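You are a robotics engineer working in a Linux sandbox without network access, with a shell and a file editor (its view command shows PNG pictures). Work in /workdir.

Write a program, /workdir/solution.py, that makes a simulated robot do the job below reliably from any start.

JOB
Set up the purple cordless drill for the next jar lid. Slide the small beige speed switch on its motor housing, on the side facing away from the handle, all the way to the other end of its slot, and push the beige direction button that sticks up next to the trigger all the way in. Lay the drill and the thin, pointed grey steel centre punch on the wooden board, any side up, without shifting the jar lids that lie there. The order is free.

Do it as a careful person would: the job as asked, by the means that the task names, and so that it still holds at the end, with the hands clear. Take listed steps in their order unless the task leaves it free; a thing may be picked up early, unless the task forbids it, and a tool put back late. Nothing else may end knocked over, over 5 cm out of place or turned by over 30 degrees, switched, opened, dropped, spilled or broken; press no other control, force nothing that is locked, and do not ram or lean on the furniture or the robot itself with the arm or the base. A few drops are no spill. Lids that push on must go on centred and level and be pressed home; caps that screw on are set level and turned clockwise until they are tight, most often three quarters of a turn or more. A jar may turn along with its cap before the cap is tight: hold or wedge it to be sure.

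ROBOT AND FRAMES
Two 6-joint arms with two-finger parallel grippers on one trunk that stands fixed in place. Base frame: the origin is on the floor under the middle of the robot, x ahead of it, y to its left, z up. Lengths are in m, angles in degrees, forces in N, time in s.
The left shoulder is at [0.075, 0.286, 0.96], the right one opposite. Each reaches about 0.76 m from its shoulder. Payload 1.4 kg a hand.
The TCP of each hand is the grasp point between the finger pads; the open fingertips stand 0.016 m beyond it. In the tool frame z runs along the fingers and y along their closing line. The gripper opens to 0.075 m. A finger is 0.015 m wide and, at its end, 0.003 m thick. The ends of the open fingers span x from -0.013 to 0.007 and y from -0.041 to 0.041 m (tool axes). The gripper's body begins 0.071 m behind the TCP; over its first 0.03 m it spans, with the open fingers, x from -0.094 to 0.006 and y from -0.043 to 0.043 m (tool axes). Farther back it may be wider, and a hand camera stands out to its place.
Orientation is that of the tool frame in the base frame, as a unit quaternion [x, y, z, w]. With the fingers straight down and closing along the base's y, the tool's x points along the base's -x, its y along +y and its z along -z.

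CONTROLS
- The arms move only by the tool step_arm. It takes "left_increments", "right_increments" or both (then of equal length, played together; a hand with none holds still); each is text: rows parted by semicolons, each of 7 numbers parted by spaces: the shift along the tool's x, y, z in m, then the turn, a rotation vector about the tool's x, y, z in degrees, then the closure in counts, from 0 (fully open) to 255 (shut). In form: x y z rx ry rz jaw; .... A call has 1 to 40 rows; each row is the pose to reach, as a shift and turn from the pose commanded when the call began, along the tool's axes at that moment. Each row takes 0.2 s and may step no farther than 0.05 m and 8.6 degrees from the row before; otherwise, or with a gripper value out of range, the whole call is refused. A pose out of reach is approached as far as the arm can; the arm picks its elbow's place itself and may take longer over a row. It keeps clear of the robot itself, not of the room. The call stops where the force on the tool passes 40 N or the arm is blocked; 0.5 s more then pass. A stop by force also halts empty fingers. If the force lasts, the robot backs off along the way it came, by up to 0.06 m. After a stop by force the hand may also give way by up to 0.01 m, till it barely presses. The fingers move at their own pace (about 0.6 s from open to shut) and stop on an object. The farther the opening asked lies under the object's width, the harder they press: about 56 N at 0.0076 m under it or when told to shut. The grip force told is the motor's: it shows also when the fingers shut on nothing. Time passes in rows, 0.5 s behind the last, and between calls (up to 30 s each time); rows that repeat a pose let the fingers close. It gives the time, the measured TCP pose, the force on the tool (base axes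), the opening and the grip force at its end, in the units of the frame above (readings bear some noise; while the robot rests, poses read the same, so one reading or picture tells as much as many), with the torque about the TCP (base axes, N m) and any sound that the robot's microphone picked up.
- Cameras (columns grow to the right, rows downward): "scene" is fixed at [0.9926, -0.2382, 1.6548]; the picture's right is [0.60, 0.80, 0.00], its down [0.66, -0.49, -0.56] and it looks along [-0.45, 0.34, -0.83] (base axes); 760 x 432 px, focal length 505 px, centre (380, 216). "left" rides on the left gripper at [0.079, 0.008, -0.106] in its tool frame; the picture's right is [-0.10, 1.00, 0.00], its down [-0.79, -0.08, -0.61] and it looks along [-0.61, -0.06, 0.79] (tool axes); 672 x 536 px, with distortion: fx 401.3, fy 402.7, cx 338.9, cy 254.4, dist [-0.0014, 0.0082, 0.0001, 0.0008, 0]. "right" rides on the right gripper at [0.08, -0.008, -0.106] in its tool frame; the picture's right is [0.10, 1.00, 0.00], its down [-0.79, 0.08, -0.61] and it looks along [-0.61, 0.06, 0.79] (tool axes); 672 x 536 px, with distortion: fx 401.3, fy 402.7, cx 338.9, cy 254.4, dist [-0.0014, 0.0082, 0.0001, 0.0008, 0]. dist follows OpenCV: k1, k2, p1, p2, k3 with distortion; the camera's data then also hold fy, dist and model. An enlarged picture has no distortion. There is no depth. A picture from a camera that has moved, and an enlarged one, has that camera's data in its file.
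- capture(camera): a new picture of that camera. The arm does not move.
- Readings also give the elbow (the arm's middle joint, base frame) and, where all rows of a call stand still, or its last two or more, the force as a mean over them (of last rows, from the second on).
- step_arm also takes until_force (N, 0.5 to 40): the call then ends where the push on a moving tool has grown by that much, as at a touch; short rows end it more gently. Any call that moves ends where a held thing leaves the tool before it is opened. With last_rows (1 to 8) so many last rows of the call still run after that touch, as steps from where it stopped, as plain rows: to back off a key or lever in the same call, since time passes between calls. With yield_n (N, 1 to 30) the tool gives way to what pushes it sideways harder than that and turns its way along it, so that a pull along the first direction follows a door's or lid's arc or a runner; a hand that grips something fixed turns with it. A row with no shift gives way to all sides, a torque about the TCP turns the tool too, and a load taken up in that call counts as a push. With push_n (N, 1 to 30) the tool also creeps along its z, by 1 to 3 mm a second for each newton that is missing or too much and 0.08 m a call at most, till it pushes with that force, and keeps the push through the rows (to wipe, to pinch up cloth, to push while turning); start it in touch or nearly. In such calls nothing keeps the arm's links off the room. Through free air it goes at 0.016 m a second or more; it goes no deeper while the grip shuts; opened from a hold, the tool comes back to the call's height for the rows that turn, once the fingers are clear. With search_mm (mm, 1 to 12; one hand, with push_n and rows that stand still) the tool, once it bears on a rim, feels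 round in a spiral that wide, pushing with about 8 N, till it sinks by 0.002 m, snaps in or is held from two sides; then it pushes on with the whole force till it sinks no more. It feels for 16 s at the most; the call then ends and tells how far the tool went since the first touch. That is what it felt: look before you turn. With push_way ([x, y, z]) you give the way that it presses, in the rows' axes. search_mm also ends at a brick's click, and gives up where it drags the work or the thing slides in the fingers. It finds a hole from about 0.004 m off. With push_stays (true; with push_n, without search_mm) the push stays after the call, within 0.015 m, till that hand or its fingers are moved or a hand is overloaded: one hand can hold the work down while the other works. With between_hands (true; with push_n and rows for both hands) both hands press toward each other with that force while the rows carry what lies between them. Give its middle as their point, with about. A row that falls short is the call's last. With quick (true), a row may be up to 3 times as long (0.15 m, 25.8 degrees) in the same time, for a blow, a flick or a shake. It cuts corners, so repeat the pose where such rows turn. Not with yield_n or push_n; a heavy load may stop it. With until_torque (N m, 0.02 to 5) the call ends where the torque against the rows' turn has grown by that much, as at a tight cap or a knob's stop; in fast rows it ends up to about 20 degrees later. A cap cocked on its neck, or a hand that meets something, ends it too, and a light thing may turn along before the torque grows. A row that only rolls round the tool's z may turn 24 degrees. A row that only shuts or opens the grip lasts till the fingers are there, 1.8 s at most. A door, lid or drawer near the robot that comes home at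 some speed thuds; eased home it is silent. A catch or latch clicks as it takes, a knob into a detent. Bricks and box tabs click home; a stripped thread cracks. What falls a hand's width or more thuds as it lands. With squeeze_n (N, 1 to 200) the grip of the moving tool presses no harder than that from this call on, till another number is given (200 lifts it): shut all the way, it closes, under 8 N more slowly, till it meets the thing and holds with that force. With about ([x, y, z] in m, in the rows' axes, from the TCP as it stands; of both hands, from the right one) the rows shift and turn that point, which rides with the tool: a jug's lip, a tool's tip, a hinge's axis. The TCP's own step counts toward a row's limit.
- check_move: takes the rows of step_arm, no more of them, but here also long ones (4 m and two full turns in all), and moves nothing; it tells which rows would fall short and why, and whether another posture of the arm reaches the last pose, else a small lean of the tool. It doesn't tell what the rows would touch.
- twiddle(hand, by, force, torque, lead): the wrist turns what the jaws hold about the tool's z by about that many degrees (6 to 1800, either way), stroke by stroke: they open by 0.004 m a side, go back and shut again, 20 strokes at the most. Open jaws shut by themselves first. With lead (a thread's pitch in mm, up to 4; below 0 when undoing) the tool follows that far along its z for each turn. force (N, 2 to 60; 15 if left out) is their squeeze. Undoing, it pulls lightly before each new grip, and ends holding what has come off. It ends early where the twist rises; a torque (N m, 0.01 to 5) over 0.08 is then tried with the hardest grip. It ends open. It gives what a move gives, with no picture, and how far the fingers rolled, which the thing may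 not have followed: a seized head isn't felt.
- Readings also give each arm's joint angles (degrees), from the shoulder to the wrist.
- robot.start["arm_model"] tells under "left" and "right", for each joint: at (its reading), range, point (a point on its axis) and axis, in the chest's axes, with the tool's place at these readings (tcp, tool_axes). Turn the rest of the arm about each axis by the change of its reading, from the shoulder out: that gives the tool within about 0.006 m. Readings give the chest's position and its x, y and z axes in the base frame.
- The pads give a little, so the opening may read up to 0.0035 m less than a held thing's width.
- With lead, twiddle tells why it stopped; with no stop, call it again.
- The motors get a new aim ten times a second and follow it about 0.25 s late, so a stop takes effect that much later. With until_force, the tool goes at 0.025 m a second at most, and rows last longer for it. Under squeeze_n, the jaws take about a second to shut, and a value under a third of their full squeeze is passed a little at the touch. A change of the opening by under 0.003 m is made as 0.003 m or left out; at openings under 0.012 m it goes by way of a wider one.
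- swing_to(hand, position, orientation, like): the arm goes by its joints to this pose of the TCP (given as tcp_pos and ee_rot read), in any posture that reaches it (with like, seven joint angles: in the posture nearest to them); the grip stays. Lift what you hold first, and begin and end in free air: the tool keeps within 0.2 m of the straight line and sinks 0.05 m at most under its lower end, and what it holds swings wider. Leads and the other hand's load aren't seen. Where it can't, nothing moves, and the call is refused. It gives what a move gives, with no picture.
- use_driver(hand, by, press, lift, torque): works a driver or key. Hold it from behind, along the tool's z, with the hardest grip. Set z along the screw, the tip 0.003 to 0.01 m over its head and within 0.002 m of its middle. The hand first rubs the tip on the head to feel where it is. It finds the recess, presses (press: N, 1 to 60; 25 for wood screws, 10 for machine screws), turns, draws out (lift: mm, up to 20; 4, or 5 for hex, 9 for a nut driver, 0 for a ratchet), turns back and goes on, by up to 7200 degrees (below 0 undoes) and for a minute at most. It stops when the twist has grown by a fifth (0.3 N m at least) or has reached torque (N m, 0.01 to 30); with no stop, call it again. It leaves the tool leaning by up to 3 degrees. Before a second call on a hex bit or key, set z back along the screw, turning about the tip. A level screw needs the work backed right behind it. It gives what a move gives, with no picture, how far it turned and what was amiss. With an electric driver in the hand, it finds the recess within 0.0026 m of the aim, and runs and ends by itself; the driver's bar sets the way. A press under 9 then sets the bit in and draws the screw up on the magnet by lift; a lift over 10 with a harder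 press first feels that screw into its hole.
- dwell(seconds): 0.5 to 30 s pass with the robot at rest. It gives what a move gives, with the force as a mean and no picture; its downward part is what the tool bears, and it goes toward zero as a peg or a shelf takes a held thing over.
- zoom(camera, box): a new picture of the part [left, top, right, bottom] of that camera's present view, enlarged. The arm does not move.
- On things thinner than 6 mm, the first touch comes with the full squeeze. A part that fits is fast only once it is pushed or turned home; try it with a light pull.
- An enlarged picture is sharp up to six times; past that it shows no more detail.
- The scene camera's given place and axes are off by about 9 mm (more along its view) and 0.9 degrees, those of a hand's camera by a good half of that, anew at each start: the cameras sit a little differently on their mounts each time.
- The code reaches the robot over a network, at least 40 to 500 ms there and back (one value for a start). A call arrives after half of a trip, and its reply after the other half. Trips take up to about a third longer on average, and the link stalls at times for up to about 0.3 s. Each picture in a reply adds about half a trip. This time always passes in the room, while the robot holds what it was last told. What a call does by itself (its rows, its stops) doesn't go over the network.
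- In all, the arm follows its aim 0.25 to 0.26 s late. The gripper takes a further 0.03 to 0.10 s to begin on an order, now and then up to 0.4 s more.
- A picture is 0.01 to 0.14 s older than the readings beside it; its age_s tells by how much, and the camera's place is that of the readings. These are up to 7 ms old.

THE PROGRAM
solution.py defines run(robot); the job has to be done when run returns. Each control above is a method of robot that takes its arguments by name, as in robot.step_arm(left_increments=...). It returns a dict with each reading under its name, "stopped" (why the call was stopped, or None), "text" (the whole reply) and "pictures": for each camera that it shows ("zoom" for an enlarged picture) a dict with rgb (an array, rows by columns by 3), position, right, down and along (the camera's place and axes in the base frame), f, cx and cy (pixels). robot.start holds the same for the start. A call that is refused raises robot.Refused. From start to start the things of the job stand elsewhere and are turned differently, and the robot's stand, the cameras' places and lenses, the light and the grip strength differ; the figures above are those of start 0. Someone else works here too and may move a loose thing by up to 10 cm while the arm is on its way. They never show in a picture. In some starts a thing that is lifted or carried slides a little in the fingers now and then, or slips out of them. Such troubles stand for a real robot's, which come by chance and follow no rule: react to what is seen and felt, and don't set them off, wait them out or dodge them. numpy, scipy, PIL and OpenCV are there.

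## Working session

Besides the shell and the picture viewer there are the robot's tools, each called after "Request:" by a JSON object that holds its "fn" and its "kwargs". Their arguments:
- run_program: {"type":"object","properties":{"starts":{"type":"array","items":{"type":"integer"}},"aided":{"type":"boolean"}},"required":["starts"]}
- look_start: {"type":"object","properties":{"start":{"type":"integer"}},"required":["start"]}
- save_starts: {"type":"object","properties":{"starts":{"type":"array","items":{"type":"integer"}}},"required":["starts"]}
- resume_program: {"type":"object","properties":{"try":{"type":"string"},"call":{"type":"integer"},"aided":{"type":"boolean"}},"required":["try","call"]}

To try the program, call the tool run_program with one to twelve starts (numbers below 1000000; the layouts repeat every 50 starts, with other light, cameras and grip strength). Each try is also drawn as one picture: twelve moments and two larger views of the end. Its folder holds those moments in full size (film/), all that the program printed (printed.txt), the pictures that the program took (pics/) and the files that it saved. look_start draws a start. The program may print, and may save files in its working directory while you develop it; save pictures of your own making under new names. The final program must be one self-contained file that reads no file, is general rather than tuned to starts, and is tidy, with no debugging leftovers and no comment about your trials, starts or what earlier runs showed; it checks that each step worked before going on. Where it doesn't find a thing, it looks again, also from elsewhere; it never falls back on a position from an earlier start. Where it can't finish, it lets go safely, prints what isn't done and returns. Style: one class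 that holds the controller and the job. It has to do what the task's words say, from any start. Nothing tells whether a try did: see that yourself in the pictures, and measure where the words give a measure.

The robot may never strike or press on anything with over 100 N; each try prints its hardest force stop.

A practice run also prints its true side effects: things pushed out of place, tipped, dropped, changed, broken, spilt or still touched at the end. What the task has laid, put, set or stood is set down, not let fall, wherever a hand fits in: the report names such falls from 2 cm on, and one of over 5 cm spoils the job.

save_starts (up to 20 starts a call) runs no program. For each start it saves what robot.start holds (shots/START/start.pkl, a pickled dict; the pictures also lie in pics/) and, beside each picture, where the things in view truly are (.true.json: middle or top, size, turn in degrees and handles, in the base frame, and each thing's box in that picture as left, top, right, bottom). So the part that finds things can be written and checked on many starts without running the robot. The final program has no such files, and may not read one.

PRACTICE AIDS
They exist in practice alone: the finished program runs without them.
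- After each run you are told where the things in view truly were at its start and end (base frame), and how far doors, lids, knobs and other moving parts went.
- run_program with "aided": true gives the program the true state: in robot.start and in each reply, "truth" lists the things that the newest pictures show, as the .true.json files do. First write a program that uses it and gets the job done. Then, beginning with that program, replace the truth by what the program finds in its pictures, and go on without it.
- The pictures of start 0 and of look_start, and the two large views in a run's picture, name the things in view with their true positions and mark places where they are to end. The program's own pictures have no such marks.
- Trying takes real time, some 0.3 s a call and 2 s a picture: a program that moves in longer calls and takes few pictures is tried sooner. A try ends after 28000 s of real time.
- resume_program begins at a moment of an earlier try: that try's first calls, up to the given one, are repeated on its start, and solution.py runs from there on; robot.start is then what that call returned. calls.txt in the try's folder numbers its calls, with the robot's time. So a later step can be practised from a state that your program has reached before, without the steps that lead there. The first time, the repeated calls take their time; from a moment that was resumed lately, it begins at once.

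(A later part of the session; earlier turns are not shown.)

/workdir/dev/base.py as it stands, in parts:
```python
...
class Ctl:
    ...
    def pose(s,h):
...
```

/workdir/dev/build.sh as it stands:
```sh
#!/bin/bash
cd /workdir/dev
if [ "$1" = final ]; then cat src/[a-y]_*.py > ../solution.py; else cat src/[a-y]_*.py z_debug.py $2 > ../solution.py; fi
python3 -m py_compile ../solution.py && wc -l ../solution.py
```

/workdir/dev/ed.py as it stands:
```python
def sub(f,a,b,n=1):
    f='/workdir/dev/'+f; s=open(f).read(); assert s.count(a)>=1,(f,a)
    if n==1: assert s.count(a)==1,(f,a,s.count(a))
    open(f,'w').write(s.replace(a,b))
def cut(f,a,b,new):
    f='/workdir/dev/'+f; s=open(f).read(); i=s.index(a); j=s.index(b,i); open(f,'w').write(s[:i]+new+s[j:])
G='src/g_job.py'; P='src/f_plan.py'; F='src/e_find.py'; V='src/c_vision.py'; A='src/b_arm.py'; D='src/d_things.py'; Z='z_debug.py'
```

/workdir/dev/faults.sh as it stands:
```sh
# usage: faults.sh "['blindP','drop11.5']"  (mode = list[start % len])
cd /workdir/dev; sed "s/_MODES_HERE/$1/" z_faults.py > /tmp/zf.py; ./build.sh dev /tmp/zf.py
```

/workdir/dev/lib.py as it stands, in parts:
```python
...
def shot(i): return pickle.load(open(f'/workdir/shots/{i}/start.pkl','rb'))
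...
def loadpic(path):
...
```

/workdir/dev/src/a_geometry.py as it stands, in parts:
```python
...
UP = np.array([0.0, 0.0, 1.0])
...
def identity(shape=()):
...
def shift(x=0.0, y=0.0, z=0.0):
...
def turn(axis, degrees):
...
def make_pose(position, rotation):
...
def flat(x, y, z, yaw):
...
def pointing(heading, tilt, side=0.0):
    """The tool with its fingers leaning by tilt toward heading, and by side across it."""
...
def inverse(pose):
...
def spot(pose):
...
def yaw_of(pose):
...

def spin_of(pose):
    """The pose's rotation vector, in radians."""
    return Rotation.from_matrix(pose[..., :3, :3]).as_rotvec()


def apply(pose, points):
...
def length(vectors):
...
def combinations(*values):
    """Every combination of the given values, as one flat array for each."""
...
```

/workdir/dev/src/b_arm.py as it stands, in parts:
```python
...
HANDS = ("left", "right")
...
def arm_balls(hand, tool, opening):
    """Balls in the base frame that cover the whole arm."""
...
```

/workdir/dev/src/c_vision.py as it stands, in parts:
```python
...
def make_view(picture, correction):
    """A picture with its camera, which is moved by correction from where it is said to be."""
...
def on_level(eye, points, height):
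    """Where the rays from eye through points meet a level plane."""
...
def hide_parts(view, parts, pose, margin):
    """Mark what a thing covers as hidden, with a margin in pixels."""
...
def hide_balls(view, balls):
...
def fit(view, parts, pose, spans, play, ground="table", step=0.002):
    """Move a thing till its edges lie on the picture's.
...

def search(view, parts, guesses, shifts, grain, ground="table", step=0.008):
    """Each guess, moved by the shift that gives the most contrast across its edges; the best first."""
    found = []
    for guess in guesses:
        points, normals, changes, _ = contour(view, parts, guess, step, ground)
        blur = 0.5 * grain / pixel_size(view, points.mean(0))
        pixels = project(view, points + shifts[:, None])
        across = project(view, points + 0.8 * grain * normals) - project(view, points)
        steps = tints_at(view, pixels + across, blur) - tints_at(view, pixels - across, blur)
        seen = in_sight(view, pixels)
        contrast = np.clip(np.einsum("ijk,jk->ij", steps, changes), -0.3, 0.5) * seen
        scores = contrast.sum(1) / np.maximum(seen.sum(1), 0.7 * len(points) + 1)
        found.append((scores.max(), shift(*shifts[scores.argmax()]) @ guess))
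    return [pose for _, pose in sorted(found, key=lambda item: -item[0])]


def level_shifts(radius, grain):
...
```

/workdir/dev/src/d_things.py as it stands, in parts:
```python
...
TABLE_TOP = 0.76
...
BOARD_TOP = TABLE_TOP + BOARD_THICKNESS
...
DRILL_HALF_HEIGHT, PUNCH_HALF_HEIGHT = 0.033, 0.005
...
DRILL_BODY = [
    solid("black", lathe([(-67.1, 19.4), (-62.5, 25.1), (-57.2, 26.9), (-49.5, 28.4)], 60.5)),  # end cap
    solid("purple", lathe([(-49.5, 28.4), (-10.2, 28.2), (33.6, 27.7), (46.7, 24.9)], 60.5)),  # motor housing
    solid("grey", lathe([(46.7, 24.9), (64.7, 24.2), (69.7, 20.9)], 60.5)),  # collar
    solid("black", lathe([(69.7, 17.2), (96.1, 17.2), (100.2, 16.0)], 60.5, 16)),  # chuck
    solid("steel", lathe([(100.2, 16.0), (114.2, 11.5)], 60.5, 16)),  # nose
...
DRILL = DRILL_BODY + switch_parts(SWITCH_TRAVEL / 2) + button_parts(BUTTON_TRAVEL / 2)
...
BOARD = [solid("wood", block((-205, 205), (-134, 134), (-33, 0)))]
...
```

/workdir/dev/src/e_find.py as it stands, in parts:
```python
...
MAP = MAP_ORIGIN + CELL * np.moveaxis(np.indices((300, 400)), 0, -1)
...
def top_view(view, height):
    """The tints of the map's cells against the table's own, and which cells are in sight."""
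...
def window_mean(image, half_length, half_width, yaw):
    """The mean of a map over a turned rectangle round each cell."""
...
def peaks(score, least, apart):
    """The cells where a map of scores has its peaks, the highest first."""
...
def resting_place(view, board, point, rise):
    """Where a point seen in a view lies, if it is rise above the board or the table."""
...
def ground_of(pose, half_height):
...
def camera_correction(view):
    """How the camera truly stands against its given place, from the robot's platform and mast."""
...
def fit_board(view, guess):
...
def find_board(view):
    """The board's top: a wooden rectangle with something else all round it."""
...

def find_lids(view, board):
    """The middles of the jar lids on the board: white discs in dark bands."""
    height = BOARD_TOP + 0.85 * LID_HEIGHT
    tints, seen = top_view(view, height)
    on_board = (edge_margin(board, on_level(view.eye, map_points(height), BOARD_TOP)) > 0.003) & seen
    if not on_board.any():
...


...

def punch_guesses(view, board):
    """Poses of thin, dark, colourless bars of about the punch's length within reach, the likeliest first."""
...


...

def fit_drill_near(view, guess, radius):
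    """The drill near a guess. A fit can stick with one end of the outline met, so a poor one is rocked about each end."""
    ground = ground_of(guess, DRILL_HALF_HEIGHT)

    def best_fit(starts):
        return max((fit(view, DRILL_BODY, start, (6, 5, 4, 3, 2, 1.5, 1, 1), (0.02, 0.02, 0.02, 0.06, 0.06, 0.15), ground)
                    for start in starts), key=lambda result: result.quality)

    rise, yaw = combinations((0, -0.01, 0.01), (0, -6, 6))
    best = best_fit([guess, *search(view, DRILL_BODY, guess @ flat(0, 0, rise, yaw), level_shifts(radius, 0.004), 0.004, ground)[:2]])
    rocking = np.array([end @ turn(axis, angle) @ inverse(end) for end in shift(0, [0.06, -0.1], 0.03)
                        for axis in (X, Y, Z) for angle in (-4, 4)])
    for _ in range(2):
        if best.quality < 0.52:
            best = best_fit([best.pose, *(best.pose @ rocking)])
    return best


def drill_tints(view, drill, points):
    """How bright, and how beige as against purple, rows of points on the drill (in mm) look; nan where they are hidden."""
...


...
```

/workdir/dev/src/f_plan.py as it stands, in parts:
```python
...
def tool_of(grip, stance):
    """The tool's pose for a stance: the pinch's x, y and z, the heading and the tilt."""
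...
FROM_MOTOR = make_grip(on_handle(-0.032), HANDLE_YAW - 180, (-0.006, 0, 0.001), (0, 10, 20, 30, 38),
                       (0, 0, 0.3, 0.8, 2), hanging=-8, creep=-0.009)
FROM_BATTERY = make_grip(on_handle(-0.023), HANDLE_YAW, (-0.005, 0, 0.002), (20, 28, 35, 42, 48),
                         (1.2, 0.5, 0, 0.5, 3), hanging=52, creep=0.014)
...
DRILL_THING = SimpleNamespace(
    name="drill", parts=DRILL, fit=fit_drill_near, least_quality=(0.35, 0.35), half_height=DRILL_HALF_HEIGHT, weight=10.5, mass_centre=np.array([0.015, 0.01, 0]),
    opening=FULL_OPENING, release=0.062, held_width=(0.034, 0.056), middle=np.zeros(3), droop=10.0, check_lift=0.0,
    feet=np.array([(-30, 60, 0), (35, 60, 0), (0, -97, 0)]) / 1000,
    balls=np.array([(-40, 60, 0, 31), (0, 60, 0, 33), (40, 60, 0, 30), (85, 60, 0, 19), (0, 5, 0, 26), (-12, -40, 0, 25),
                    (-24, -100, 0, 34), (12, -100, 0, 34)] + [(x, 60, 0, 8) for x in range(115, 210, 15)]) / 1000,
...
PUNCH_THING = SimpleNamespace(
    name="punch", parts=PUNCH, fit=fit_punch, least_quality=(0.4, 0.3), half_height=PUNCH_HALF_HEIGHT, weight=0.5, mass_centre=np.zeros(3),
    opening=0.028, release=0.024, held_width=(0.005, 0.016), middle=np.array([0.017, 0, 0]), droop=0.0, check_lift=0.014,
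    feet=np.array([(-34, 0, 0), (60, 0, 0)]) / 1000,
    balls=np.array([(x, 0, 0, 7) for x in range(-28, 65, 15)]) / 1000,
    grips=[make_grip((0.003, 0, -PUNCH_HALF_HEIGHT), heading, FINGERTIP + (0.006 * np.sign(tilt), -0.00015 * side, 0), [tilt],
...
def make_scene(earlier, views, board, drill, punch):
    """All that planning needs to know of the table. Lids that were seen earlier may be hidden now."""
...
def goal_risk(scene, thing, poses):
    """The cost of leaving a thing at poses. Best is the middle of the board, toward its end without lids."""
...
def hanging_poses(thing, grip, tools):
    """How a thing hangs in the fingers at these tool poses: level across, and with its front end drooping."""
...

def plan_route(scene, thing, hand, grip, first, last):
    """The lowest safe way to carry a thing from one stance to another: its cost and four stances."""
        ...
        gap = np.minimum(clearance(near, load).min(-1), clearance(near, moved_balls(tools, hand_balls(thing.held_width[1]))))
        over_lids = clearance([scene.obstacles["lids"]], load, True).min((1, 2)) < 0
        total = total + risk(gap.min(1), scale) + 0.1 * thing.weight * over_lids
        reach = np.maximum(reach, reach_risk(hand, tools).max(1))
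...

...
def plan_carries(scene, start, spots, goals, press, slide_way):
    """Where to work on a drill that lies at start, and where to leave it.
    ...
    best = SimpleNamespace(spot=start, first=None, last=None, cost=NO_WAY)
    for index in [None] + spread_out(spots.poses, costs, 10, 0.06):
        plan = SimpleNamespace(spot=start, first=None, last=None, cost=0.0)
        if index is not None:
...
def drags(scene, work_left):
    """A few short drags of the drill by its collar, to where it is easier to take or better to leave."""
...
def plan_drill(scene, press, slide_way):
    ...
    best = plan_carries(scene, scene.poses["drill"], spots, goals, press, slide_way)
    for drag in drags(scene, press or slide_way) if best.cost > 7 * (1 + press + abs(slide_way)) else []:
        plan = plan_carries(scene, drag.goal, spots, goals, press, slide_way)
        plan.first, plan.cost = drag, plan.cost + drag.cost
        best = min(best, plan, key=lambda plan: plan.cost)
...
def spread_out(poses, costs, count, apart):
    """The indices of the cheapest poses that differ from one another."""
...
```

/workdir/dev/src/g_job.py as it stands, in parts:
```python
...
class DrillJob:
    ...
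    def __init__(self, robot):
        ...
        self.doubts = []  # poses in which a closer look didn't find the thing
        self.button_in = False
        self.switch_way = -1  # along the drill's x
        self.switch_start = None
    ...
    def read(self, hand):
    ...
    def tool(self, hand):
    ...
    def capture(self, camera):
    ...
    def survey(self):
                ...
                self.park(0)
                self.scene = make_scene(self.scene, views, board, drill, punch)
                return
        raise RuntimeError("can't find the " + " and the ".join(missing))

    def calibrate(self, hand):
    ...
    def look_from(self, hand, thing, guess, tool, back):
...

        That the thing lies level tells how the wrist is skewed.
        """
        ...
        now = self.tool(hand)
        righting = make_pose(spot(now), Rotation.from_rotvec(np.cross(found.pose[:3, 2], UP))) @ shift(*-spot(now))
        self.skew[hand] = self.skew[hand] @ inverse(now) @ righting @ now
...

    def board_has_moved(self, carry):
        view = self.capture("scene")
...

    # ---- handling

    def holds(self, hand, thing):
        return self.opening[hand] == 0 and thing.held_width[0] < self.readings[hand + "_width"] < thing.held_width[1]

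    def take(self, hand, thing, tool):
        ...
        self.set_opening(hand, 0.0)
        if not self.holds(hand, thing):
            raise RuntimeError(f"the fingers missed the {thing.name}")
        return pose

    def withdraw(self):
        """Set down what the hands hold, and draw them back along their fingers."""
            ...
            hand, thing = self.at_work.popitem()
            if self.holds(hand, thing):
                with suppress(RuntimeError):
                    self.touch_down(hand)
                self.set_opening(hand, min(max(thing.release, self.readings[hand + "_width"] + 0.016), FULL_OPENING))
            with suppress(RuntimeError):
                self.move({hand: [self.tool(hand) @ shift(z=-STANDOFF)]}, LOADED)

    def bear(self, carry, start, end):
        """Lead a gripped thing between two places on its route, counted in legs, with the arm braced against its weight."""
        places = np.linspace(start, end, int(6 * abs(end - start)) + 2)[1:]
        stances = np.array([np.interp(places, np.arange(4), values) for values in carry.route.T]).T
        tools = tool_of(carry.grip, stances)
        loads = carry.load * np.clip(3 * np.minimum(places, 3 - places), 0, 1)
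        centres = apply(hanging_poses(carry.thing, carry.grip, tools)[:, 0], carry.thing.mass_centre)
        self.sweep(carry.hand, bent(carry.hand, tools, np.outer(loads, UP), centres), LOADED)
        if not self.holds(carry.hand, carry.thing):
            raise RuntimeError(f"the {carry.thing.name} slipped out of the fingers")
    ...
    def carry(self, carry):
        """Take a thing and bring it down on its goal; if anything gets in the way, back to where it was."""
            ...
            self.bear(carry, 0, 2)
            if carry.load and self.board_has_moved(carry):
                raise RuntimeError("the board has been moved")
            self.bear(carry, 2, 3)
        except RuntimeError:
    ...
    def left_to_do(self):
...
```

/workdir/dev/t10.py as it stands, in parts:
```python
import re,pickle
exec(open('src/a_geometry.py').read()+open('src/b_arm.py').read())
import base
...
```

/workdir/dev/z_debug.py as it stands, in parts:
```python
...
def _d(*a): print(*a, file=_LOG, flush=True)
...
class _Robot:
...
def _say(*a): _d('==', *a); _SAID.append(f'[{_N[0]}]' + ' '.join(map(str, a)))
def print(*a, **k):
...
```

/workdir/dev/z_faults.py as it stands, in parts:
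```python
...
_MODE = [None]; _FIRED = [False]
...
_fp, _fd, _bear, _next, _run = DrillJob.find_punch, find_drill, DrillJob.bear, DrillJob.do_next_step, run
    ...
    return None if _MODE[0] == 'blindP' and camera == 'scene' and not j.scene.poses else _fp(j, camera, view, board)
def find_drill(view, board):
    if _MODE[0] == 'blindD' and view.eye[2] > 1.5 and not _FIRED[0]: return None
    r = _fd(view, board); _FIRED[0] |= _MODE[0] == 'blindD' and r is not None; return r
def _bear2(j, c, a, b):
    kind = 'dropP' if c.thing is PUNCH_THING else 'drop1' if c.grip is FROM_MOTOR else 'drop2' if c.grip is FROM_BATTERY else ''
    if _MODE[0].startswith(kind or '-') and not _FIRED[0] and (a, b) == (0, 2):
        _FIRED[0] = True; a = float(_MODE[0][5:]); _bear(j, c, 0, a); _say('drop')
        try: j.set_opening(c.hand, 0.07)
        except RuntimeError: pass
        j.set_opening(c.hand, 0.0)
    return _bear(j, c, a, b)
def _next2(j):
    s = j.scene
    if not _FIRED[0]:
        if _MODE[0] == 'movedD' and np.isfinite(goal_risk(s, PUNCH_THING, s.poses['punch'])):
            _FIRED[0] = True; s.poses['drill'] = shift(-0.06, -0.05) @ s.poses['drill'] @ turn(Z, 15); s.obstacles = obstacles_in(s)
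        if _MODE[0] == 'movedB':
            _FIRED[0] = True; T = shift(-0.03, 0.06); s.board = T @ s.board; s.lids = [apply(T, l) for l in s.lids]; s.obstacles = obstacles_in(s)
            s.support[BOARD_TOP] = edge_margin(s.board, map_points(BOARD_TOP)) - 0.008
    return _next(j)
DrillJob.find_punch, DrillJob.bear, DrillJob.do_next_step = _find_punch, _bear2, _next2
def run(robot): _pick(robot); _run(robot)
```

```bash
cd /workdir/runs/028_start90; grep -n "capture\|==\|fit drill\|SURVEY" detail.txt | cut -c1-200 | sed -n '/drop/,$p' | head -40; ls film | head -20
```

```text
1:== FAULT drop21.5 
8:  # 5 capture scene D=([672, -231, 793], 135.0, 90) P=([381, -36, 765], 34.0, 0) B=([600, 162, 776], -66.0, 0) sw=0.0 bt=0.004
9:  # 6 capture scene D=([672, -231, 793], 135.0, 90) P=([381, -36, 765], 34.0, 0) B=([600, 162, 776], -66.0, 0) sw=0.0 bt=0.004
16:SURVEY [('B', [605, 167, 793], 114), ('drill', [679, -236, 793], 135), ('punch', [398, -25, 765], -146)] lids 2
17:== punch l0 c8
21:  # 11 capture left D=([672, -231, 793], 135.0, 90) P=([381, -36, 765], 34.0, 0) B=([600, 162, 776], -66.0, 0) sw=0.0 bt=0.004 L1=([590, 85, 796], -5.0, 180) L2=([721, 44, 796], 9.0, 180)
26:  # 15 capture left D=([672, -231, 793], 135.0, 90) P=([381, -36, 765], 34.0, 0) B=([600, 162, 776], -66.0, 0) sw=0.0 bt=0.004 tr=-0.0 L1=([590, 85, 796], -5.0, 180) L2=([721, 44, 796], 9.0, 180)
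30:  # 18 capture left D=([672, -231, 793], 135.0, 90) P=([381, -36, 765], 34.0, 0) B=([600, 162, 776], -66.0, 0) sw=0.0 bt=0.004 tr=-0.0 L1=([590, 85, 796], -5.0, 180) L2=([721, 44, 796], 9.0, 180)
42:  # 28 capture scene D=([672, -231, 793], 135.0, 90) P=([571, 172, 844], 53.0, 1) B=([600, 162, 776], -66.0, 0) sw=0.0 bt=0.004 tr=-0.0 L1=([590, 85, 796], -5.0, 180) L2=([721, 44, 796], 9.0, 180)
59:  # 42 capture scene D=([672, -231, 793], 135.0, 90) P=([575, 169, 798], 52.0, 30) B=([600, 162, 776], -66.0, 0) sw=0.0 bt=0.004
66:SURVEY [('B', [605, 167, 793], 114), ('drill', [679, -236, 793], 135), ('punch', [590, 188, 798], -128)] lids 2
67:== drill r180 c6
71:  # 47 capture right D=([672, -231, 793], 135.0, 90) P=([575, 169, 798], 52.0, 30) B=([600, 162, 776], -66.0, 0) L1=([590, 85, 796], -5.0, 180)
76:  # 50 capture right D=([672, -231, 793], 135.0, 90) P=([575, 169, 798], 52.0, 30) B=([600, 162, 776], -66.0, 0) sw=0.0 bt=0.004 tr=-0.0 L1=([590, 85, 796], -5.0, 180) L2=([721, 44, 796], 9.0, 180)
77:  fit drill q 0.55 seen 0.90 moved [-7  3 -7] [2.3 1.1 0.2] at [ 672 -233  786]
82:  # 55 capture right D=([672, -231, 793], 135.0, 90) P=([575, 169, 798], 52.0, 30) B=([600, 162, 776], -66.0, 0) sw=0.0 bt=0.004 tr=-0.0 L1=([590, 85, 796], -5.0, 180) L2=([721, 44, 796], 9.0, 180)
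83:  fit drill q 0.60 seen 0.82 moved [0 1 2] [ 0.1 -0.2  0. ] at [ 674 -236  791]
103:  # 72 capture scene D=([608, -236, 793], 135.0, 90) P=([575, 169, 798], 52.0, 30) B=([600, 162, 776], -66.0, 0) sw=0.0 bt=0.004
110:SURVEY [('B', [605, 167, 793], 114), ('drill', [614, -241, 793], 134), ('punch', [590, 188, 798], -128)] lids 2
111:== drill r-102 c8
116:  # 78 capture right D=([608, -236, 793], 135.0, 90) P=([575, 169, 798], 52.0, 30) B=([600, 162, 776], -66.0, 0) bt=0.004 tr=-0.0 L1=([590, 85, 796], -5.0, 180) L2=([721, 44, 796], 9.0, 180)
117:  fit drill q 0.64 seen 0.61 moved [-3  8  0] [ 2.2 -0.3  1.2] at [ 610 -233  793]
119:  # 80 capture right D=([608, -236, 793], 135.0, 90) P=([575, 169, 798], 52.0, 30) B=([600, 162, 776], -66.0, 0) bt=0.004 tr=-0.0 L1=([590, 85, 796], -5.0, 180) L2=([721, 44, 796], 9.0, 180)
120:  fit drill q 0.63 seen 0.55 moved [0 0 1] [-0.1  0.  -0.1] at [ 610 -236  793]
124:  # 84 capture scene D=([419, -46, 867], -174.0, 75) P=([575, 169, 798], 52.0, 30) B=([600, 162, 776], -66.0, 0) bt=0.004 tr=-0.0 L1=([590, 85, 796], -5.0, 180) L2=([721, 44, 796], 9.0, 180)
139:  # 95 capture scene D=([431, -38, 793], -171.0, 90) P=([575, 169, 798], 52.0, 30) B=([600, 162, 776], -66.0, 0) bt=0.004
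146:SURVEY [('B', [605, 167, 793], 114), ('drill', [434, -38, 793], -171), ('punch', [590, 187, 798], -128)] lids 2
147:== press
151:  # 102 capture right D=([431, -38, 793], -171.0, 90) P=([575, 169, 798], 52.0, 30) B=([600, 162, 776], -66.0, 0) sw=0.0 bt=0.004 tr=-0.0 L1=([590, 85, 796], -5.0, 180)
152:  fit drill q 0.66 seen 0.95 moved [-10   7  -3] [ 2.3  1.4 -0.3] at [424 -31 790]
155:  # 105 capture right D=([431, -38, 793], -171.0, 90) P=([575, 169, 798], 52.0, 30) B=([600, 162, 776], -66.0, 0) sw=0.0 bt=0.004 tr=-0.0 L1=([590, 85, 796], -5.0, 180) L2=([721, 44, 796], 9.0, 18
156:  fit drill q 0.65 seen 0.92 moved [ 2 -1  2] [ 0.7  0.2 -0.3] at [429 -38 790]
160:  # 108 capture right D=([431, -38, 793], -171.0, 90) P=([575, 169, 798], 52.0, 30) B=([600, 162, 776], -66.0, 0) sw=0.0 bt=0.004 tr=-0.0 L1=([590, 85, 796], -5.0, 180) L2=([721, 44, 796], 9.0, 18
161:  fit drill q 0.59 seen 0.91 moved [0 0 0] [-0.  -0.1 -0. ] at [429 -38 790]
170:  # 117 capture right D=([431, -38, 793], -171.0, 90) P=([575, 169, 798], 52.0, 30) B=([600, 162, 776], -66.0, 0) sw=0.0 bt=-0.004 tr=-0.0 L1=([590, 85, 796], -5.0, 180) L2=([721, 44, 796], 9.0, 1
171:  fit drill q 0.64 seen 0.93 moved [-1  1  0] [-0.  -0.1  0.2] at [429 -38 790]
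181:  # 123 capture scene D=([431, -38, 793], -171.0, 90) P=([575, 169, 798], 52.0, 30) B=([600, 162, 776], -66.0, 0) sw=0.0 bt=-0.004
188:SURVEY [('B', [605, 167, 793], 114), ('drill', [434, -38, 793], -171), ('punch', [591, 188, 798], -128)] lids 2
189:== slide
193:  # 129 capture left D=([431, -38, 793], -171.0, 90) P=([575, 169, 798], 52.0, 30) B=([600, 162, 776], -66.0, 0) sw=0.0 bt=-0.004 tr=-0.0 L1=([590, 85, 796], -5.0, 180) L2=([721, 44, 796], 9.0, 18
00_0s.png
01_66s.png
02_156s.png
03_351s.png
04_555s.png
05_697s.png
06_881s.png
07_1078s.png
08_1255s.png
09_1373s.png
10_1471s.png
11_1567s.png
```

```bash
cd /workdir/runs/028_start90; grep -n "capture\|==\|fit drill\|SURVEY" detail.txt | cut -c1-150 | awk -F: '$1>235' | head -24
```

```text
239:  # 165 capture scene D=([433, -37, 793], -170.0, 90) P=([575, 169, 798], 52.0, 30) B=([600, 162, 776], -66.0, 0) sw=0.009
246:SURVEY [('B', [605, 167, 793], 114), ('drill', [436, -37, 793], -170), ('punch', [590, 188, 798], -128)] lids 2
247:== drill l78 c8
252:  # 171 capture left D=([433, -37, 793], -170.0, 90) P=([575, 169, 798], 52.0, 30) B=([600, 162, 776], -66.0, 0) sw=0.009 tr=-0.0 L1=([590, 85, 79
253:  fit drill q 0.54 seen 0.75 moved [-2 -9  2] [-0.6 -0.8 -1.1] at [434 -47 795]
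256:  # 174 capture left D=([433, -37, 793], -170.0, 90) P=([575, 169, 798], 52.0, 30) B=([600, 162, 776], -66.0, 0) sw=0.009 tr=-0.0 L1=([590, 85, 79
257:  fit drill q 0.56 seen 0.59 moved [-1  0  1] [-0.1  0.   0.1] at [432 -46 795]
262:== drop
265:== Trouble: the drill slipped out of the fingers.
273:  # 187 capture scene D=([463, 110, 816], -113.0, 101) P=([575, 169, 798], 52.0, 30) B=([601, 162, 776], -66.0, 0) sw=0.009
293:  # 204 capture scene D=([463, 110, 816], -113.0, 101) P=([575, 169, 798], 52.0, 30) B=([601, 162, 776], -66.0, 0) sw=0.009
296:  # 206 capture left D=([463, 110, 816], -113.0, 101) P=([575, 169, 798], 52.0, 30) B=([601, 162, 776], -66.0, 0) sw=0.009 tr=-0.0 L1=([597, 79, 7
299:  # 208 capture left D=([463, 110, 816], -113.0, 101) P=([575, 169, 798], 52.0, 30) B=([601, 162, 776], -66.0, 0) sw=0.009 tr=-0.0
302:  # 210 capture left D=([463, 110, 816], -113.0, 101) P=([575, 169, 798], 52.0, 30) B=([601, 162, 776], -66.0, 0) sw=0.009
305:  # 212 capture left D=([463, 110, 816], -113.0, 101) P=([575, 169, 798], 52.0, 30) B=([601, 162, 776], -66.0, 0) sw=0.009 bt=-0.004 tr=-0.0 L1=([
308:  # 214 capture left D=([463, 110, 816], -113.0, 101) P=([575, 169, 798], 52.0, 30) B=([601, 162, 776], -66.0, 0) sw=0.009 tr=-0.0 L1=([597, 79, 7
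315:SURVEY [('B', [605, 167, 793], 114), ('drill', [466, 113, 826], -114), ('punch', [592, 190, 798], 52)] lids 3
316:== drill l180 c12
321:  # 221 capture left D=([463, 110, 816], -113.0, 101) P=([575, 169, 798], 52.0, 30) B=([601, 162, 776], -66.0, 0) sw=0.009 tr=-0.0 L1=([597, 79, 7
322:  fit drill q 0.45 seen 0.73 moved [ -1  -4 -10] [ -4.7 -10.1  -0.5] at [465 109 816]
325:  # 224 capture left D=([463, 110, 816], -113.0, 101) P=([575, 169, 798], 52.0, 30) B=([601, 162, 776], -66.0, 0) sw=0.009 bt=-0.004 tr=-0.0 L1=([
326:  fit drill q 0.50 seen 0.59 moved [10 -5 -3] [ 0.1 -0.3  0.1] at [457 113 824]
346:  # 241 capture scene D=([450, 191, 816], -137.0, 101) P=([592, 192, 798], 45.0, 30) B=([615, 179, 776], -71.0, 0) sw=0.009 bt=-0.004
355:  # 247 capture scene D=([450, 191, 816], -137.0, 101) P=([592, 192, 798], 45.0, 30) B=([615, 179, 776], -71.0, 0) sw=0.009 bt=-0.004
```

View /workdir/runs/028_start90/film/11_1567s.png

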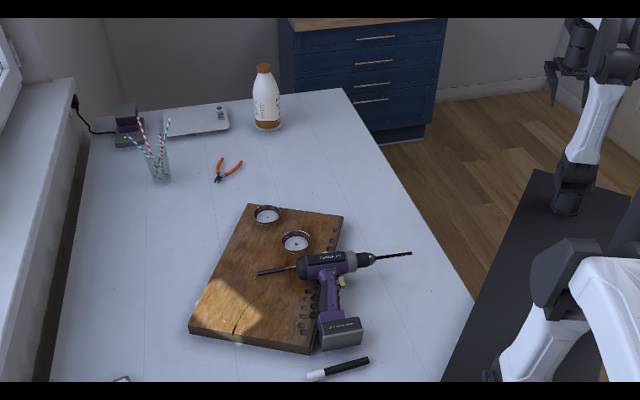

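```bash
cd /workdir/dev; ls ../runs/028_start90/pics | grep scene.png | tr '\n' ' '; cat > t58.py <<'E'
exec(open('/workdir/dev/lib.py').read())
F=sorted(glob.glob('/workdir/runs/028_start90/pics/*scene.png'),key=lambda f:int(os.path.basename(f).split('_')[0]))
C=camera_correction(make_view(loadpic(F[1]),identity()))
out=[]
for f in F[8:16]:
    view=make_view(loadpic(f),C); board=find_board(view)
    height = TABLE_TOP + 0.05
    tints, seen = top_view(view, height)
    purple = window_mean(np.clip(tints[..., 1] - 0.6 * np.abs(tints[..., 2] + 0.2) - 0.1, 0, 0.2) * seen, 0.04, 0.04, 0)
    for cell in peaks(purple, 0.01, 0.15)[:1]:
        middle = resting_place(view, board, np.r_[MAP[cell], height], 0.05) - (0.05 - DRILL_HALF_HEIGHT) * UP
        guesses = flat(*middle, np.arange(0, 360, 10)) @ shift(y=-0.03)
        ground = ground_of(guesses[0], DRILL_HALF_HEIGHT)
        starts = search(view, DRILL, guesses, level_shifts(0.08, 0.008), 0.008, ground)[:3]
        for g in ('wood','table'):
          for t in (0.04,0.3):
            R=[fit(view, DRILL, start, (14, 10, 8, 6, 4, 3, 2), (0.03, 0.03, 0.008, t, t, 0.3), g, 0.004) for start in starts]
            r=max(R,key=lambda r:r.quality)
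            print(os.path.basename(f),ground,g,t,[round(x.quality,2) for x in R],spot(r.pose),round(yaw_of(r.pose)),'tilt',round(np.degrees(np.arccos(r.pose[2,2]))))
E
python3 t58.py
```

```text
000_scene.png 007_scene.png 008_scene.png 035_scene.png 052_scene.png 089_scene.png 103_scene.png 116_scene.png 147_scene.png 194_scene.png 219_scene.png 236_scene.png 276_scene.png 282_scene.png 318_scene.png 324_scene.png 360_scene.png 366_scene.png 402_scene.png 408_scene.png 443_scene.png 449_scene.png 484_scene.png 490_scene.png 525_scene.png 531_scene.png 566_scene.png 572_scene.png 607_scene.png 613_scene.png 648_scene.png 654_scene.png 689_scene.png 695_scene.png 147_scene.png table wood 0.04 [np.float64(0.67), np.float64(0.68), np.float64(0.68)] [ 0.434 -0.039  0.793] -171 tilt 0
147_scene.png table wood 0.3 [np.float64(0.68), np.float64(0.68), np.float64(0.69)] [ 0.434 -0.039  0.793] -171 tilt 0
147_scene.png table table 0.04 [np.float64(0.71), np.float64(0.7), np.float64(0.7)] [ 0.433 -0.037  0.794] -171 tilt 1
147_scene.png table table 0.3 [np.float64(0.71), np.float64(0.55), np.float64(0.73)] [ 0.433 -0.037  0.794] -171 tilt 1
194_scene.png table wood 0.04 [np.float64(0.69), np.float64(0.68), np.float64(0.28)] [ 0.435 -0.038  0.793] -170 tilt 0
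194_scene.png table wood 0.3 [np.float64(0.7), np.float64(0.69), np.float64(0.52)] [ 0.435 -0.038  0.793] -170 tilt 0
194_scene.png table table 0.04 [np.float64(0.72), np.float64(0.72), np.float64(0.72)] [ 0.435 -0.036  0.795] -170 tilt 0
194_scene.png table table 0.3 [np.float64(0.71), np.float64(0.69), np.float64(0.72)] [ 0.435 -0.036  0.795] -170 tilt 0
219_scene.png wood wood 0.04 [np.float64(0.46), np.float64(0.46), np.float64(0.22)] [0.466 0.114 0.827] -113 tilt 2
219_scene.png wood wood 0.3 [np.float64(0.64), np.float64(0.38), np.float64(0.2)] [0.465 0.117 0.821] -113 tilt 11
219_scene.png wood table 0.04 [np.float64(0.46), np.float64(0.45), np.float64(0.19)] [0.465 0.115 0.828] -113 tilt 2
219_scene.png wood table 0.3 [np.float64(0.67), np.float64(0.58), np.float64(0.23)] [0.464 0.119 0.823] -113 tilt 11
236_scene.png wood wood 0.04 [np.float64(0.46), np.float64(0.46), np.float64(0.22)] [0.466 0.115 0.827] -113 tilt 2
236_scene.png wood wood 0.3 [np.float64(0.62), np.float64(0.44), np.float64(0.18)] [0.465 0.116 0.82 ] -113 tilt 11
236_scene.png wood table 0.04 [np.float64(0.46), np.float64(0.45), np.float64(0.24)] [0.465 0.115 0.828] -113 tilt 2
236_scene.png wood table 0.3 [np.float64(0.66), np.float64(0.7), np.float64(0.22)] [0.465 0.117 0.821] -113 tilt 11
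276_scene.png table wood 0.04 [np.float64(0.48), np.float64(0.19), np.float64(0.47)] [0.466 0.173 0.798] -140 tilt 3
276_scene.png table wood 0.3 [np.float64(0.5), np.float64(0.58), np.float64(0.46)] [0.46  0.181 0.8  ] -138 tilt 13
276_scene.png table table 0.04 [np.float64(0.45), np.float64(0.23), np.float64(0.42)] [0.465 0.173 0.798] -140 tilt 3
276_scene.png table table 0.3 [np.float64(0.48), np.float64(0.6), np.float64(0.46)] [0.458 0.184 0.803] -137 tilt 13
282_scene.png table wood 0.04 [np.float64(0.48), np.float64(0.2), np.float64(0.44)] [0.466 0.173 0.797] -141 tilt 3
282_scene.png table wood 0.3 [np.float64(0.49), np.float64(0.59), np.float64(0.37)] [0.459 0.182 0.801] -137 tilt 13
282_scene.png table table 0.04 [np.float64(0.43), np.float64(0.23), np.float64(0.44)] [0.469 0.169 0.795] -142 tilt 3
282_scene.png table table 0.3 [np.float64(0.49), np.float64(0.61), np.float64(0.43)] [0.458 0.184 0.803] -137 tilt 13
318_scene.png table wood 0.04 [np.float64(0.46), np.float64(0.2), np.float64(0.47)] [0.466 0.172 0.796] -141 tilt 3
318_scene.png table wood 0.3 [np.float64(0.47), np.float64(0.61), np.float64(0.39)] [0.459 0.183 0.802] -137 tilt 13
318_scene.png table table 0.04 [np.float64(0.47), np.float64(0.2), np.float64(0.41)] [0.466 0.172 0.796] -140 tilt 3
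318_scene.png table table 0.3 [np.float64(0.49), np.float64(0.59), np.float64(0.45)] [0.458 0.185 0.804] -137 tilt 12
324_scene.png table wood 0.04 [np.float64(0.48), np.float64(0.22), np.float64(0.5)] [0.466 0.172 0.797] -141 tilt 3
324_scene.png table wood 0.3 [np.float64(0.5), np.float64(0.58), np.float64(0.41)] [0.459 0.183 0.802] -137 tilt 13
324_scene.png table table 0.04 [np.float64(0.46), np.float64(0.22), np.float64(0.43)] [0.465 0.17  0.795] -139 tilt 2
324_scene.png table table 0.3 [np.float64(0.49), np.float64(0.58), np.float64(0.44)] [0.458 0.184 0.803] -137 tilt 12
```

```bash
cd /workdir/dev; cp -r src bak/src_ctx8a; grep -h " w 0.00[0-5]" ../runs/02[5-7]*/detail.txt | grep -o " w [0-9.]*" | sort | uniq -c | sort -k3 | tail -30 | tr '\n' ';'; echo; grep -h -i "stopped" ../runs/028_start88/detail.txt ../runs/028_start89/detail.txt ../runs/028_start90/detail.txt | cut -c1-250 | head; sed -n 255,272p ../runs/028_start90/detail.txt | cut -c1-170
```

```text
  # 173 l at [441   7 830] err [ 1 -1  1] [0 0 0] F [2.1, 0.0, 2.4] w 0.075   
  # 174 capture left D=([433, -37, 793], -170.0, 90) P=([575, 169, 798], 52.0, 30) B=([600, 162, 776], -66.0, 0) sw=0.009 tr=-0.0 L1=([590, 85, 796], -5.0, 180) L2=([721,
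  fit drill q 0.56 seen 0.59 moved [-1  0  1] [-0.1  0.   0.1] at [432 -46 795]
  # 175 l at [433 -16 790] err [-4  2 -3] [0 0 0] F [-6.5, 4.4, 1.9] w 0.075   
  # 176 l at [438 -19 793] err [ 1 -1  0] [0 0 0] F [-3.4, 2.1, 0.3] w 0.075   
  bear 0 1.5
  # 178 l at [501 127 922] err [-35  18 -76] [ 2 15 -2] F [7.7, -2.5, -10.1] w 0.0404   
== drop
  bear 1.5 2
  # 181 l at [ 602  272 1000] err [-2 -3  2] [0 0 0] F [-7.6, 1.0, -2.8] w 0.0   
== Trouble: the drill slipped out of the fingers.
  withdraw
  # 182 l at [ 533  250 1064] err [ 4  0 -1] [0 0 0] F [5.7, -0.4, 2.5] w 0.0   
  # 183 swing r [0 0 0] 
  travel
  # 184 swing l [0 1 0] 
  travel
  # 185 l at [ -42  520 1029] err [ 0  3 -1] [0 0 0] F [-1.8, 5.9, 4.3] w 0.0   
```

```bash
cd /workdir/runs; grep -h -i "!!" */detail.txt | sed 's/[0-9.-]\+/N/g' | cut -c1-150 | sort | uniq -c | sort -rn | head -20; grep -h -i -E "left the|slip|leaves|out of the" */detail.txt */printed.txt */calls.txt 2>/dev/null | cut -c1-200 | sort | uniq -c | head -20
```

```text
     22   !! left hand out of reach, approached as far as the arm can: row N (row N: joint N at its end (N is at the shoulder); short by N m and N degrees)
      4   !! right hand out of reach, approached as far as the arm can: row N (row N: the arm would meet the robot's body; short by N m and N degrees)
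      4   !! left hand out of reach, approached as far as the arm can: row N (row N: the arm would meet the robot's body; short by N m and N degrees)
      1   !! stopped in row N (right hand): the force on the tool passed its limit at N N (the readings are from after the stop); the commanded pose is now th
      2 == Trouble: the drill slipped out of the fingers.
      1 == Trouble: the punch slipped out of the fingers.
      1 [0]FAULT drop11.5  [9]punch l180 c8 [41]drill r180 c7 [68]drill r-102 c9 [77]drop [80]Trouble: the drill slipped out of the fingers. [89]press [116]slide [161]drill l78 c7 [187]The job is done. cpu 78
      1 [0]FAULT drop21.5  [9]punch l0 c8 [45]drill r180 c6 [75]drill r-102 c8 [98]press [126]slide [168]drill l78 c8 [178]drop [181]Trouble: the drill slipped out of the fingers. [218]drill l180 c12 [278]Tro
      1 [0]FAULT dropP1.5  [11]punch l0 c10 [31]drop [34]Trouble: the punch slipped out of the fingers. [90]punch l0 c36 [94]Trouble: the punch isn't where it was seen. [139]punch l180 c11 [209]drill r180 c6 
```

```bash
cd /workdir/dev; cat > /tmp/e1.py <<'E'
from ed import *
sub(A.replace('b_arm','a_geometry'),'''def spin_of(pose):''','''def is_level(pose):
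    return pose[2, 2] > 0.99


def spin_of(pose):''')
cut(F,'def find_drill(view, board):','def punch_guesses','''def find_drill(view, board):
    """The drill, by its outline near something purple. It lies level, unless it has fallen across the board's edge."""
    height = TABLE_TOP + 0.05
    tints, seen = top_view(view, height)
    purple = np.clip(tints[..., 1] - 0.6 * np.abs(tints[..., 2] + 0.2) - 0.1, 0, 0.2) * seen
    for cell in peaks(window_mean(purple, 0.04, 0.04, 0), 0.01, 0.15)[:3]:
        middle = resting_place(view, board, np.r_[MAP[cell], height], 0.05) - (0.05 - DRILL_HALF_HEIGHT) * UP
        guesses = flat(*middle, np.arange(0, 360, 10)) @ shift(y=-0.03)
        ground = ground_of(guesses[0], DRILL_HALF_HEIGHT)
        starts = search(view, DRILL, guesses, level_shifts(0.08, 0.008), 0.008, ground)[:3]
        level, aslant = (best_fit(view, DRILL, starts, (14, 10, 8, 6, 4, 3, 2), (0.03, 0.03, 0.008, tilt, tilt, 0.3),
                                  ground, 0.004) for tilt in (0.04, 0.3))
        if aslant.quality > max(level.quality + 0.07, 0.5) and aslant.seen > 0.5 and not is_level(aslant.pose):
            origin = spot(aslant.pose)
            depth = max(origin[2] - apply(aslant.pose, part.corners)[:, 2].min() for part in DRILL)
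            return shift(*on_level(view.eye, origin, TABLE_TOP + depth) - origin) @ aslant.pose
        if level.quality > 0.5 and level.seen > 0.5:
            return flat(*on_level(view.eye, spot(level.pose), middle[2]), yaw_of(level.pose))
    return None


''')
sub(V,'''def search(view, parts''','''def best_fit(view, parts, starts, *settings):
    return max((fit(view, parts, start, *settings) for start in starts), key=lambda found: found.quality)


def search(view, parts''')
cut(F,'def fit_drill_near','def drill_tints','''def fit_drill_near(view, guess, radius):
    """The drill near a guess. A fit can stick with just one end met, so a poor one is rocked about each end."""
    ground = ground_of(guess, DRILL_HALF_HEIGHT)
    settings = (6, 5, 4, 3, 2, 1.5, 1, 1), (0.02, 0.02, 0.02, 0.06, 0.06, 0.15), ground
    rise, yaw = combinations((0, -0.01, 0.01), (0, -6, 6))
    starts = search(view, DRILL_BODY, guess @ flat(0, 0, rise, yaw), level_shifts(radius, 0.004), 0.004, ground)[:2]
    best = best_fit(view, DRILL_BODY, [guess, *starts], *settings)
    rocking = np.array([end @ turn(axis, angle) @ inverse(end) for end in shift(0, [0.06, -0.1], 0.03)
                        for axis in (X, Y, Z) for angle in (-4, 4)])
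    for _ in range(2):
        if best.quality < 0.52:
            best = best_fit(view, DRILL_BODY, [best.pose, *(best.pose @ rocking)], *settings)
    return best


''')
sub(F,'''def find_lids(view, board):''','''def board_has_moved(view, board):
    """Whether a view shows the board some way from this pose."""
    start = search(view, BOARD, board @ turn(Z, np.arange(-24, 25, 3)), level_shifts(0.11, 0.01), 0.01, step=0.015)[0]
    found = fit_board(view, start)
    corners = [on_level(view.eye, apply(pose, BOARD[0].corners), BOARD_TOP) for pose in (found.pose, board)]
    return found.seen > 0.25 and found.quality > 0.55 and length(corners[0] - corners[1]).max() > 0.02


def find_lids(view, board):''')
cut(G,'    def board_has_moved','    # ---- handling','''    def check_board(self, carry):
        """Before a thing is set down, make sure that the board is still where it was."""
        view = self.capture("scene")
        for pose in hanging_poses(carry.thing, carry.grip, self.tool(carry.hand)):
            hide_parts(view, carry.thing.parts, pose, 6)
        if board_has_moved(view, self.scene.board):
            raise RuntimeError("the board has been moved")

''')
sub(G,'''            if carry.load and self.board_has_moved(carry):
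                raise RuntimeError("the board has been moved")
''','''            if carry.load:
                self.check_board(carry)
''')
sub(G,'''    def holds(self, hand, thing):
        return self.opening[hand] == 0 and thing.held_width[0] < self.readings[hand + "_width"] < thing.held_width[1]
''','''    def holds(self, hand):
        return self.opening[hand] == 0 and self.readings[hand + "_width"] > 0.004
''')
sub(G,'''        if not self.holds(hand, thing):
            raise RuntimeError(f"the fingers missed the {thing.name}")
''','''        if not thing.held_width[0] < self.readings[hand + "_width"] < thing.held_width[1]:
            self.doubts.append(pose)
            raise RuntimeError(f"the fingers missed the {thing.name}")
''')
sub(G,'''            if self.holds(hand, thing):
                with suppress''','''            if self.holds(hand):
                with suppress''')
sub(G,'if not self.holds(carry.hand, carry.thing):','if not self.holds(carry.hand):')
sub(G,'''            if self.holds(hand, thing):
                places = np.linspace(0, 3, 31)
                pinches = np.array([np.interp(places, np.arange(4), values) for values in route.T[:3]]).T
                self.bear(carry, places[length(pinches - spot(self.tool(hand))).argmin()], 0)
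            raise
''','''            if self.holds(hand):
                places = np.linspace(0, 3, 31)
                self.bear(carry, places[length(on_route(route, places)[:, :3] - spot(self.tool(hand))).argmin()], 0)
            else:
                self.scene.poses[thing.name] = shift(*spot(self.tool(hand))[:2] - route[0, :2]) @ pose
            raise
''')
sub(G,'''        stances = np.array([np.interp(places, np.arange(4), values) for values in carry.route.T]).T
        tools = tool_of(carry.grip, stances)
''','''        tools = tool_of(carry.grip, on_route(carry.route, places))
''')
sub(P,'''def plan_route(scene''','''def on_route(route, places):
    """The stances at places on a route, which are counted in its three legs: up, across and down."""
    return np.array([np.interp(places, np.arange(4), values) for values in route.T]).T


def plan_route(scene''')
sub(G,'np.cross(found.pose[:3, 2], UP)','np.cross(found.pose[:3, 2], guess[:3, 2])')
sub(G,'That the thing lies level tells how the wrist is skewed.','That the thing seems tilted against the guess tells how the wrist is skewed.')
sub(P,'held_width=(0.005, 0.016)','held_width=(0.005, 0.0118)')
sub(P,'''    for index in [None] + spread_out(spots.poses, costs, 10, 0.06):
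''','''    for index in [None] * (int(is_level(start)) or not (press or slide_way)) + spread_out(spots.poses, costs, 10, 0.06):
''')
sub(P,'''    for drag in drags(scene, press or slide_way) if best.cost > 7 * (1 + press + abs(slide_way)) else []:
        plan = plan_carries(scene, drag.goal, spots, goals, press, slide_way)
''','''    if best.cost < 7 * (1 + press + abs(slide_way)) or not is_level(scene.poses["drill"]):
        return best
    for drag in drags(scene, press or slide_way):
        plan = plan_carries(scene, drag.goal, spots, goals, press, slide_way)
''')
sub(P,'0.1 * thing.weight * over_lids','over_lids')
sub(G,'''        raise RuntimeError("can't find the " + " and the ".join(missing))
''','''        self.lost.append(missing)
        raise RuntimeError("can't find the " + " and the ".join(missing))
''')
sub(G,'''                self.scene = make_scene(self.scene, views, board, drill, punch)
''','''                self.scene, self.lost = make_scene(self.scene, views, board, drill, punch), []
''')
sub(G,'''        self.button_in = False
''','''        self.lost = []  # what the surveys since the last good one didn't find
        self.button_in = False
''')
E
python3 /tmp/e1.py && echo ok
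```

```text
Traceback (most recent call last):
  File "/tmp/e1.py", line 1, in <module>
    from ed import *
ModuleNotFoundError: No module named 'ed'
```

```bash
cd /workdir/dev; python3 - <<'E'
s=open('/tmp/e1.py').read()
i=s.index("sub(G,'''        raise RuntimeError(\"can't find the \"")
s=s[:i]+'''
sub(G,"""        raise RuntimeError("can't find the " + " and the ".join(missing))
""","""        self.vain_surveys += 1
        self.scene.poses = {name: pose for name, pose in self.scene.poses.items() if name not in missing}
        raise RuntimeError("can't find the " + " and the ".join(missing))
""")
sub(G,"""        self.button_in = False
""","""        self.vain_surveys = 0
        self.button_in = False
""")
cut(G,'    def left_to_do','    def do_next_step',"""    def left_to_do(self):
        steps = {"slide the speed switch": self.switch_over, "push the direction button": self.button_in}
        for thing in (DRILL_THING, PUNCH_THING):
            pose = self.scene.poses.get(thing.name)
            placed = pose is not None and np.isfinite(goal_risk(self.scene, thing, pose))
            steps[f"lay the {thing.name} on the board"] = placed
        return [step for step, done in steps.items() if not done]

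""")
sub(G,"""            self.withdraw()
        undone""","""            self.withdraw()
            if self.vain_surveys == MOST_VAIN_SURVEYS:
                break
        undone""")
sub(G,"MOST_STEPS = 18","MOST_STEPS, MOST_VAIN_SURVEYS = 18, 3")
'''
open('/tmp/e1.py','w').write(s)
E
PYTHONPATH=. python3 /tmp/e1.py && echo ok
cat > t59.py <<'E'
# board_has_moved: false alarms and misses, with synthetic arm masks
exec(open('/workdir/dev/lib.py').read())
rng=np.random.default_rng(0); fa=miss=n=0; t0=time.time()
for i in range(0,50,2):
    st=shot(i); pic=st['pictures']['scene']; C=camera_correction(make_view(pic,identity())); v0=make_view(pic,C)
    for h in HANDS: hide_balls(v0,arm_balls(h,make_pose(st[h+'_tcp_pos'],Rotation.from_quat(st[h+'_ee_rot'])),0.075))
    B=find_board(v0)
    if B is None: print(i,'no board'); continue
    for k in range(3):
        v=copy.copy(v0); v.hidden=v0.hidden.copy(); h=HANDS[rng.integers(2)]
        tool=shift(*(spot(B)+[rng.uniform(-.1,.05),rng.uniform(-.08,.08),.12]))@pointing(rng.uniform(-60,60),25)
        hide_balls(v,arm_balls(h,tool,0.04)); hide_parts(v,DRILL,flat(*spot(tool),rng.uniform(0,360)),6)
        a=rng.uniform(0,6.28); d=rng.uniform(.03,.1); M=shift(d*np.cos(a),d*np.sin(a))@B@turn(Z,rng.uniform(-10,10))
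        x,y=board_has_moved(v,B),board_has_moved(v,M); n+=1; fa+=x; miss+=not y
        if x or not y: print(i,k,x,y,round(d,3),'seen',round(fit_board(v,B).seen,2))
print(n,fa,miss,time.time()-t0)
E
python3 t59.py
```

```text
ok
75 0 0 35.03815722465515
```

```bash
cd /workdir/dev; python3 - <<'E'
from ed import *
sub('z_faults.py','''def _bear2(j, c, a, b):
''','''_WEAK = [None]; _step = _Robot.step_arm
def _step2(s, **k):
    if _WEAK[0]: k['squeeze_n'] = _WEAK[0]
    o = _step(s, **k)
    if _WEAK[0]:
        _d('WEAK', _WEAK[0], 'stopped=', o['stopped'], '|', o['text'][:700].replace('\\n', ' / '))
        _WEAK[0] = None if _WEAK[0] == 200 else 200 if min(o['left_width'], o['right_width']) < 0.03 or o['stopped'] else 1
    return o
_Robot.step_arm = _step2
def _bear2(j, c, a, b):
    if _MODE[0].startswith('weak1' if c.grip is FROM_MOTOR else 'weak2' if c.grip is FROM_BATTERY else '-') and not _FIRED[0] and (a, b) == (0, 2):
        _FIRED[0] = True; a = float(_MODE[0][5:]); _bear(j, c, 0, a); _say('weak'); _WEAK[0] = 1
''')
E
bash faults.sh "['drop21.5','weak21.0','dropP1.5','movedB','weak11.0']"
```

```text
1864 ../solution.py
```

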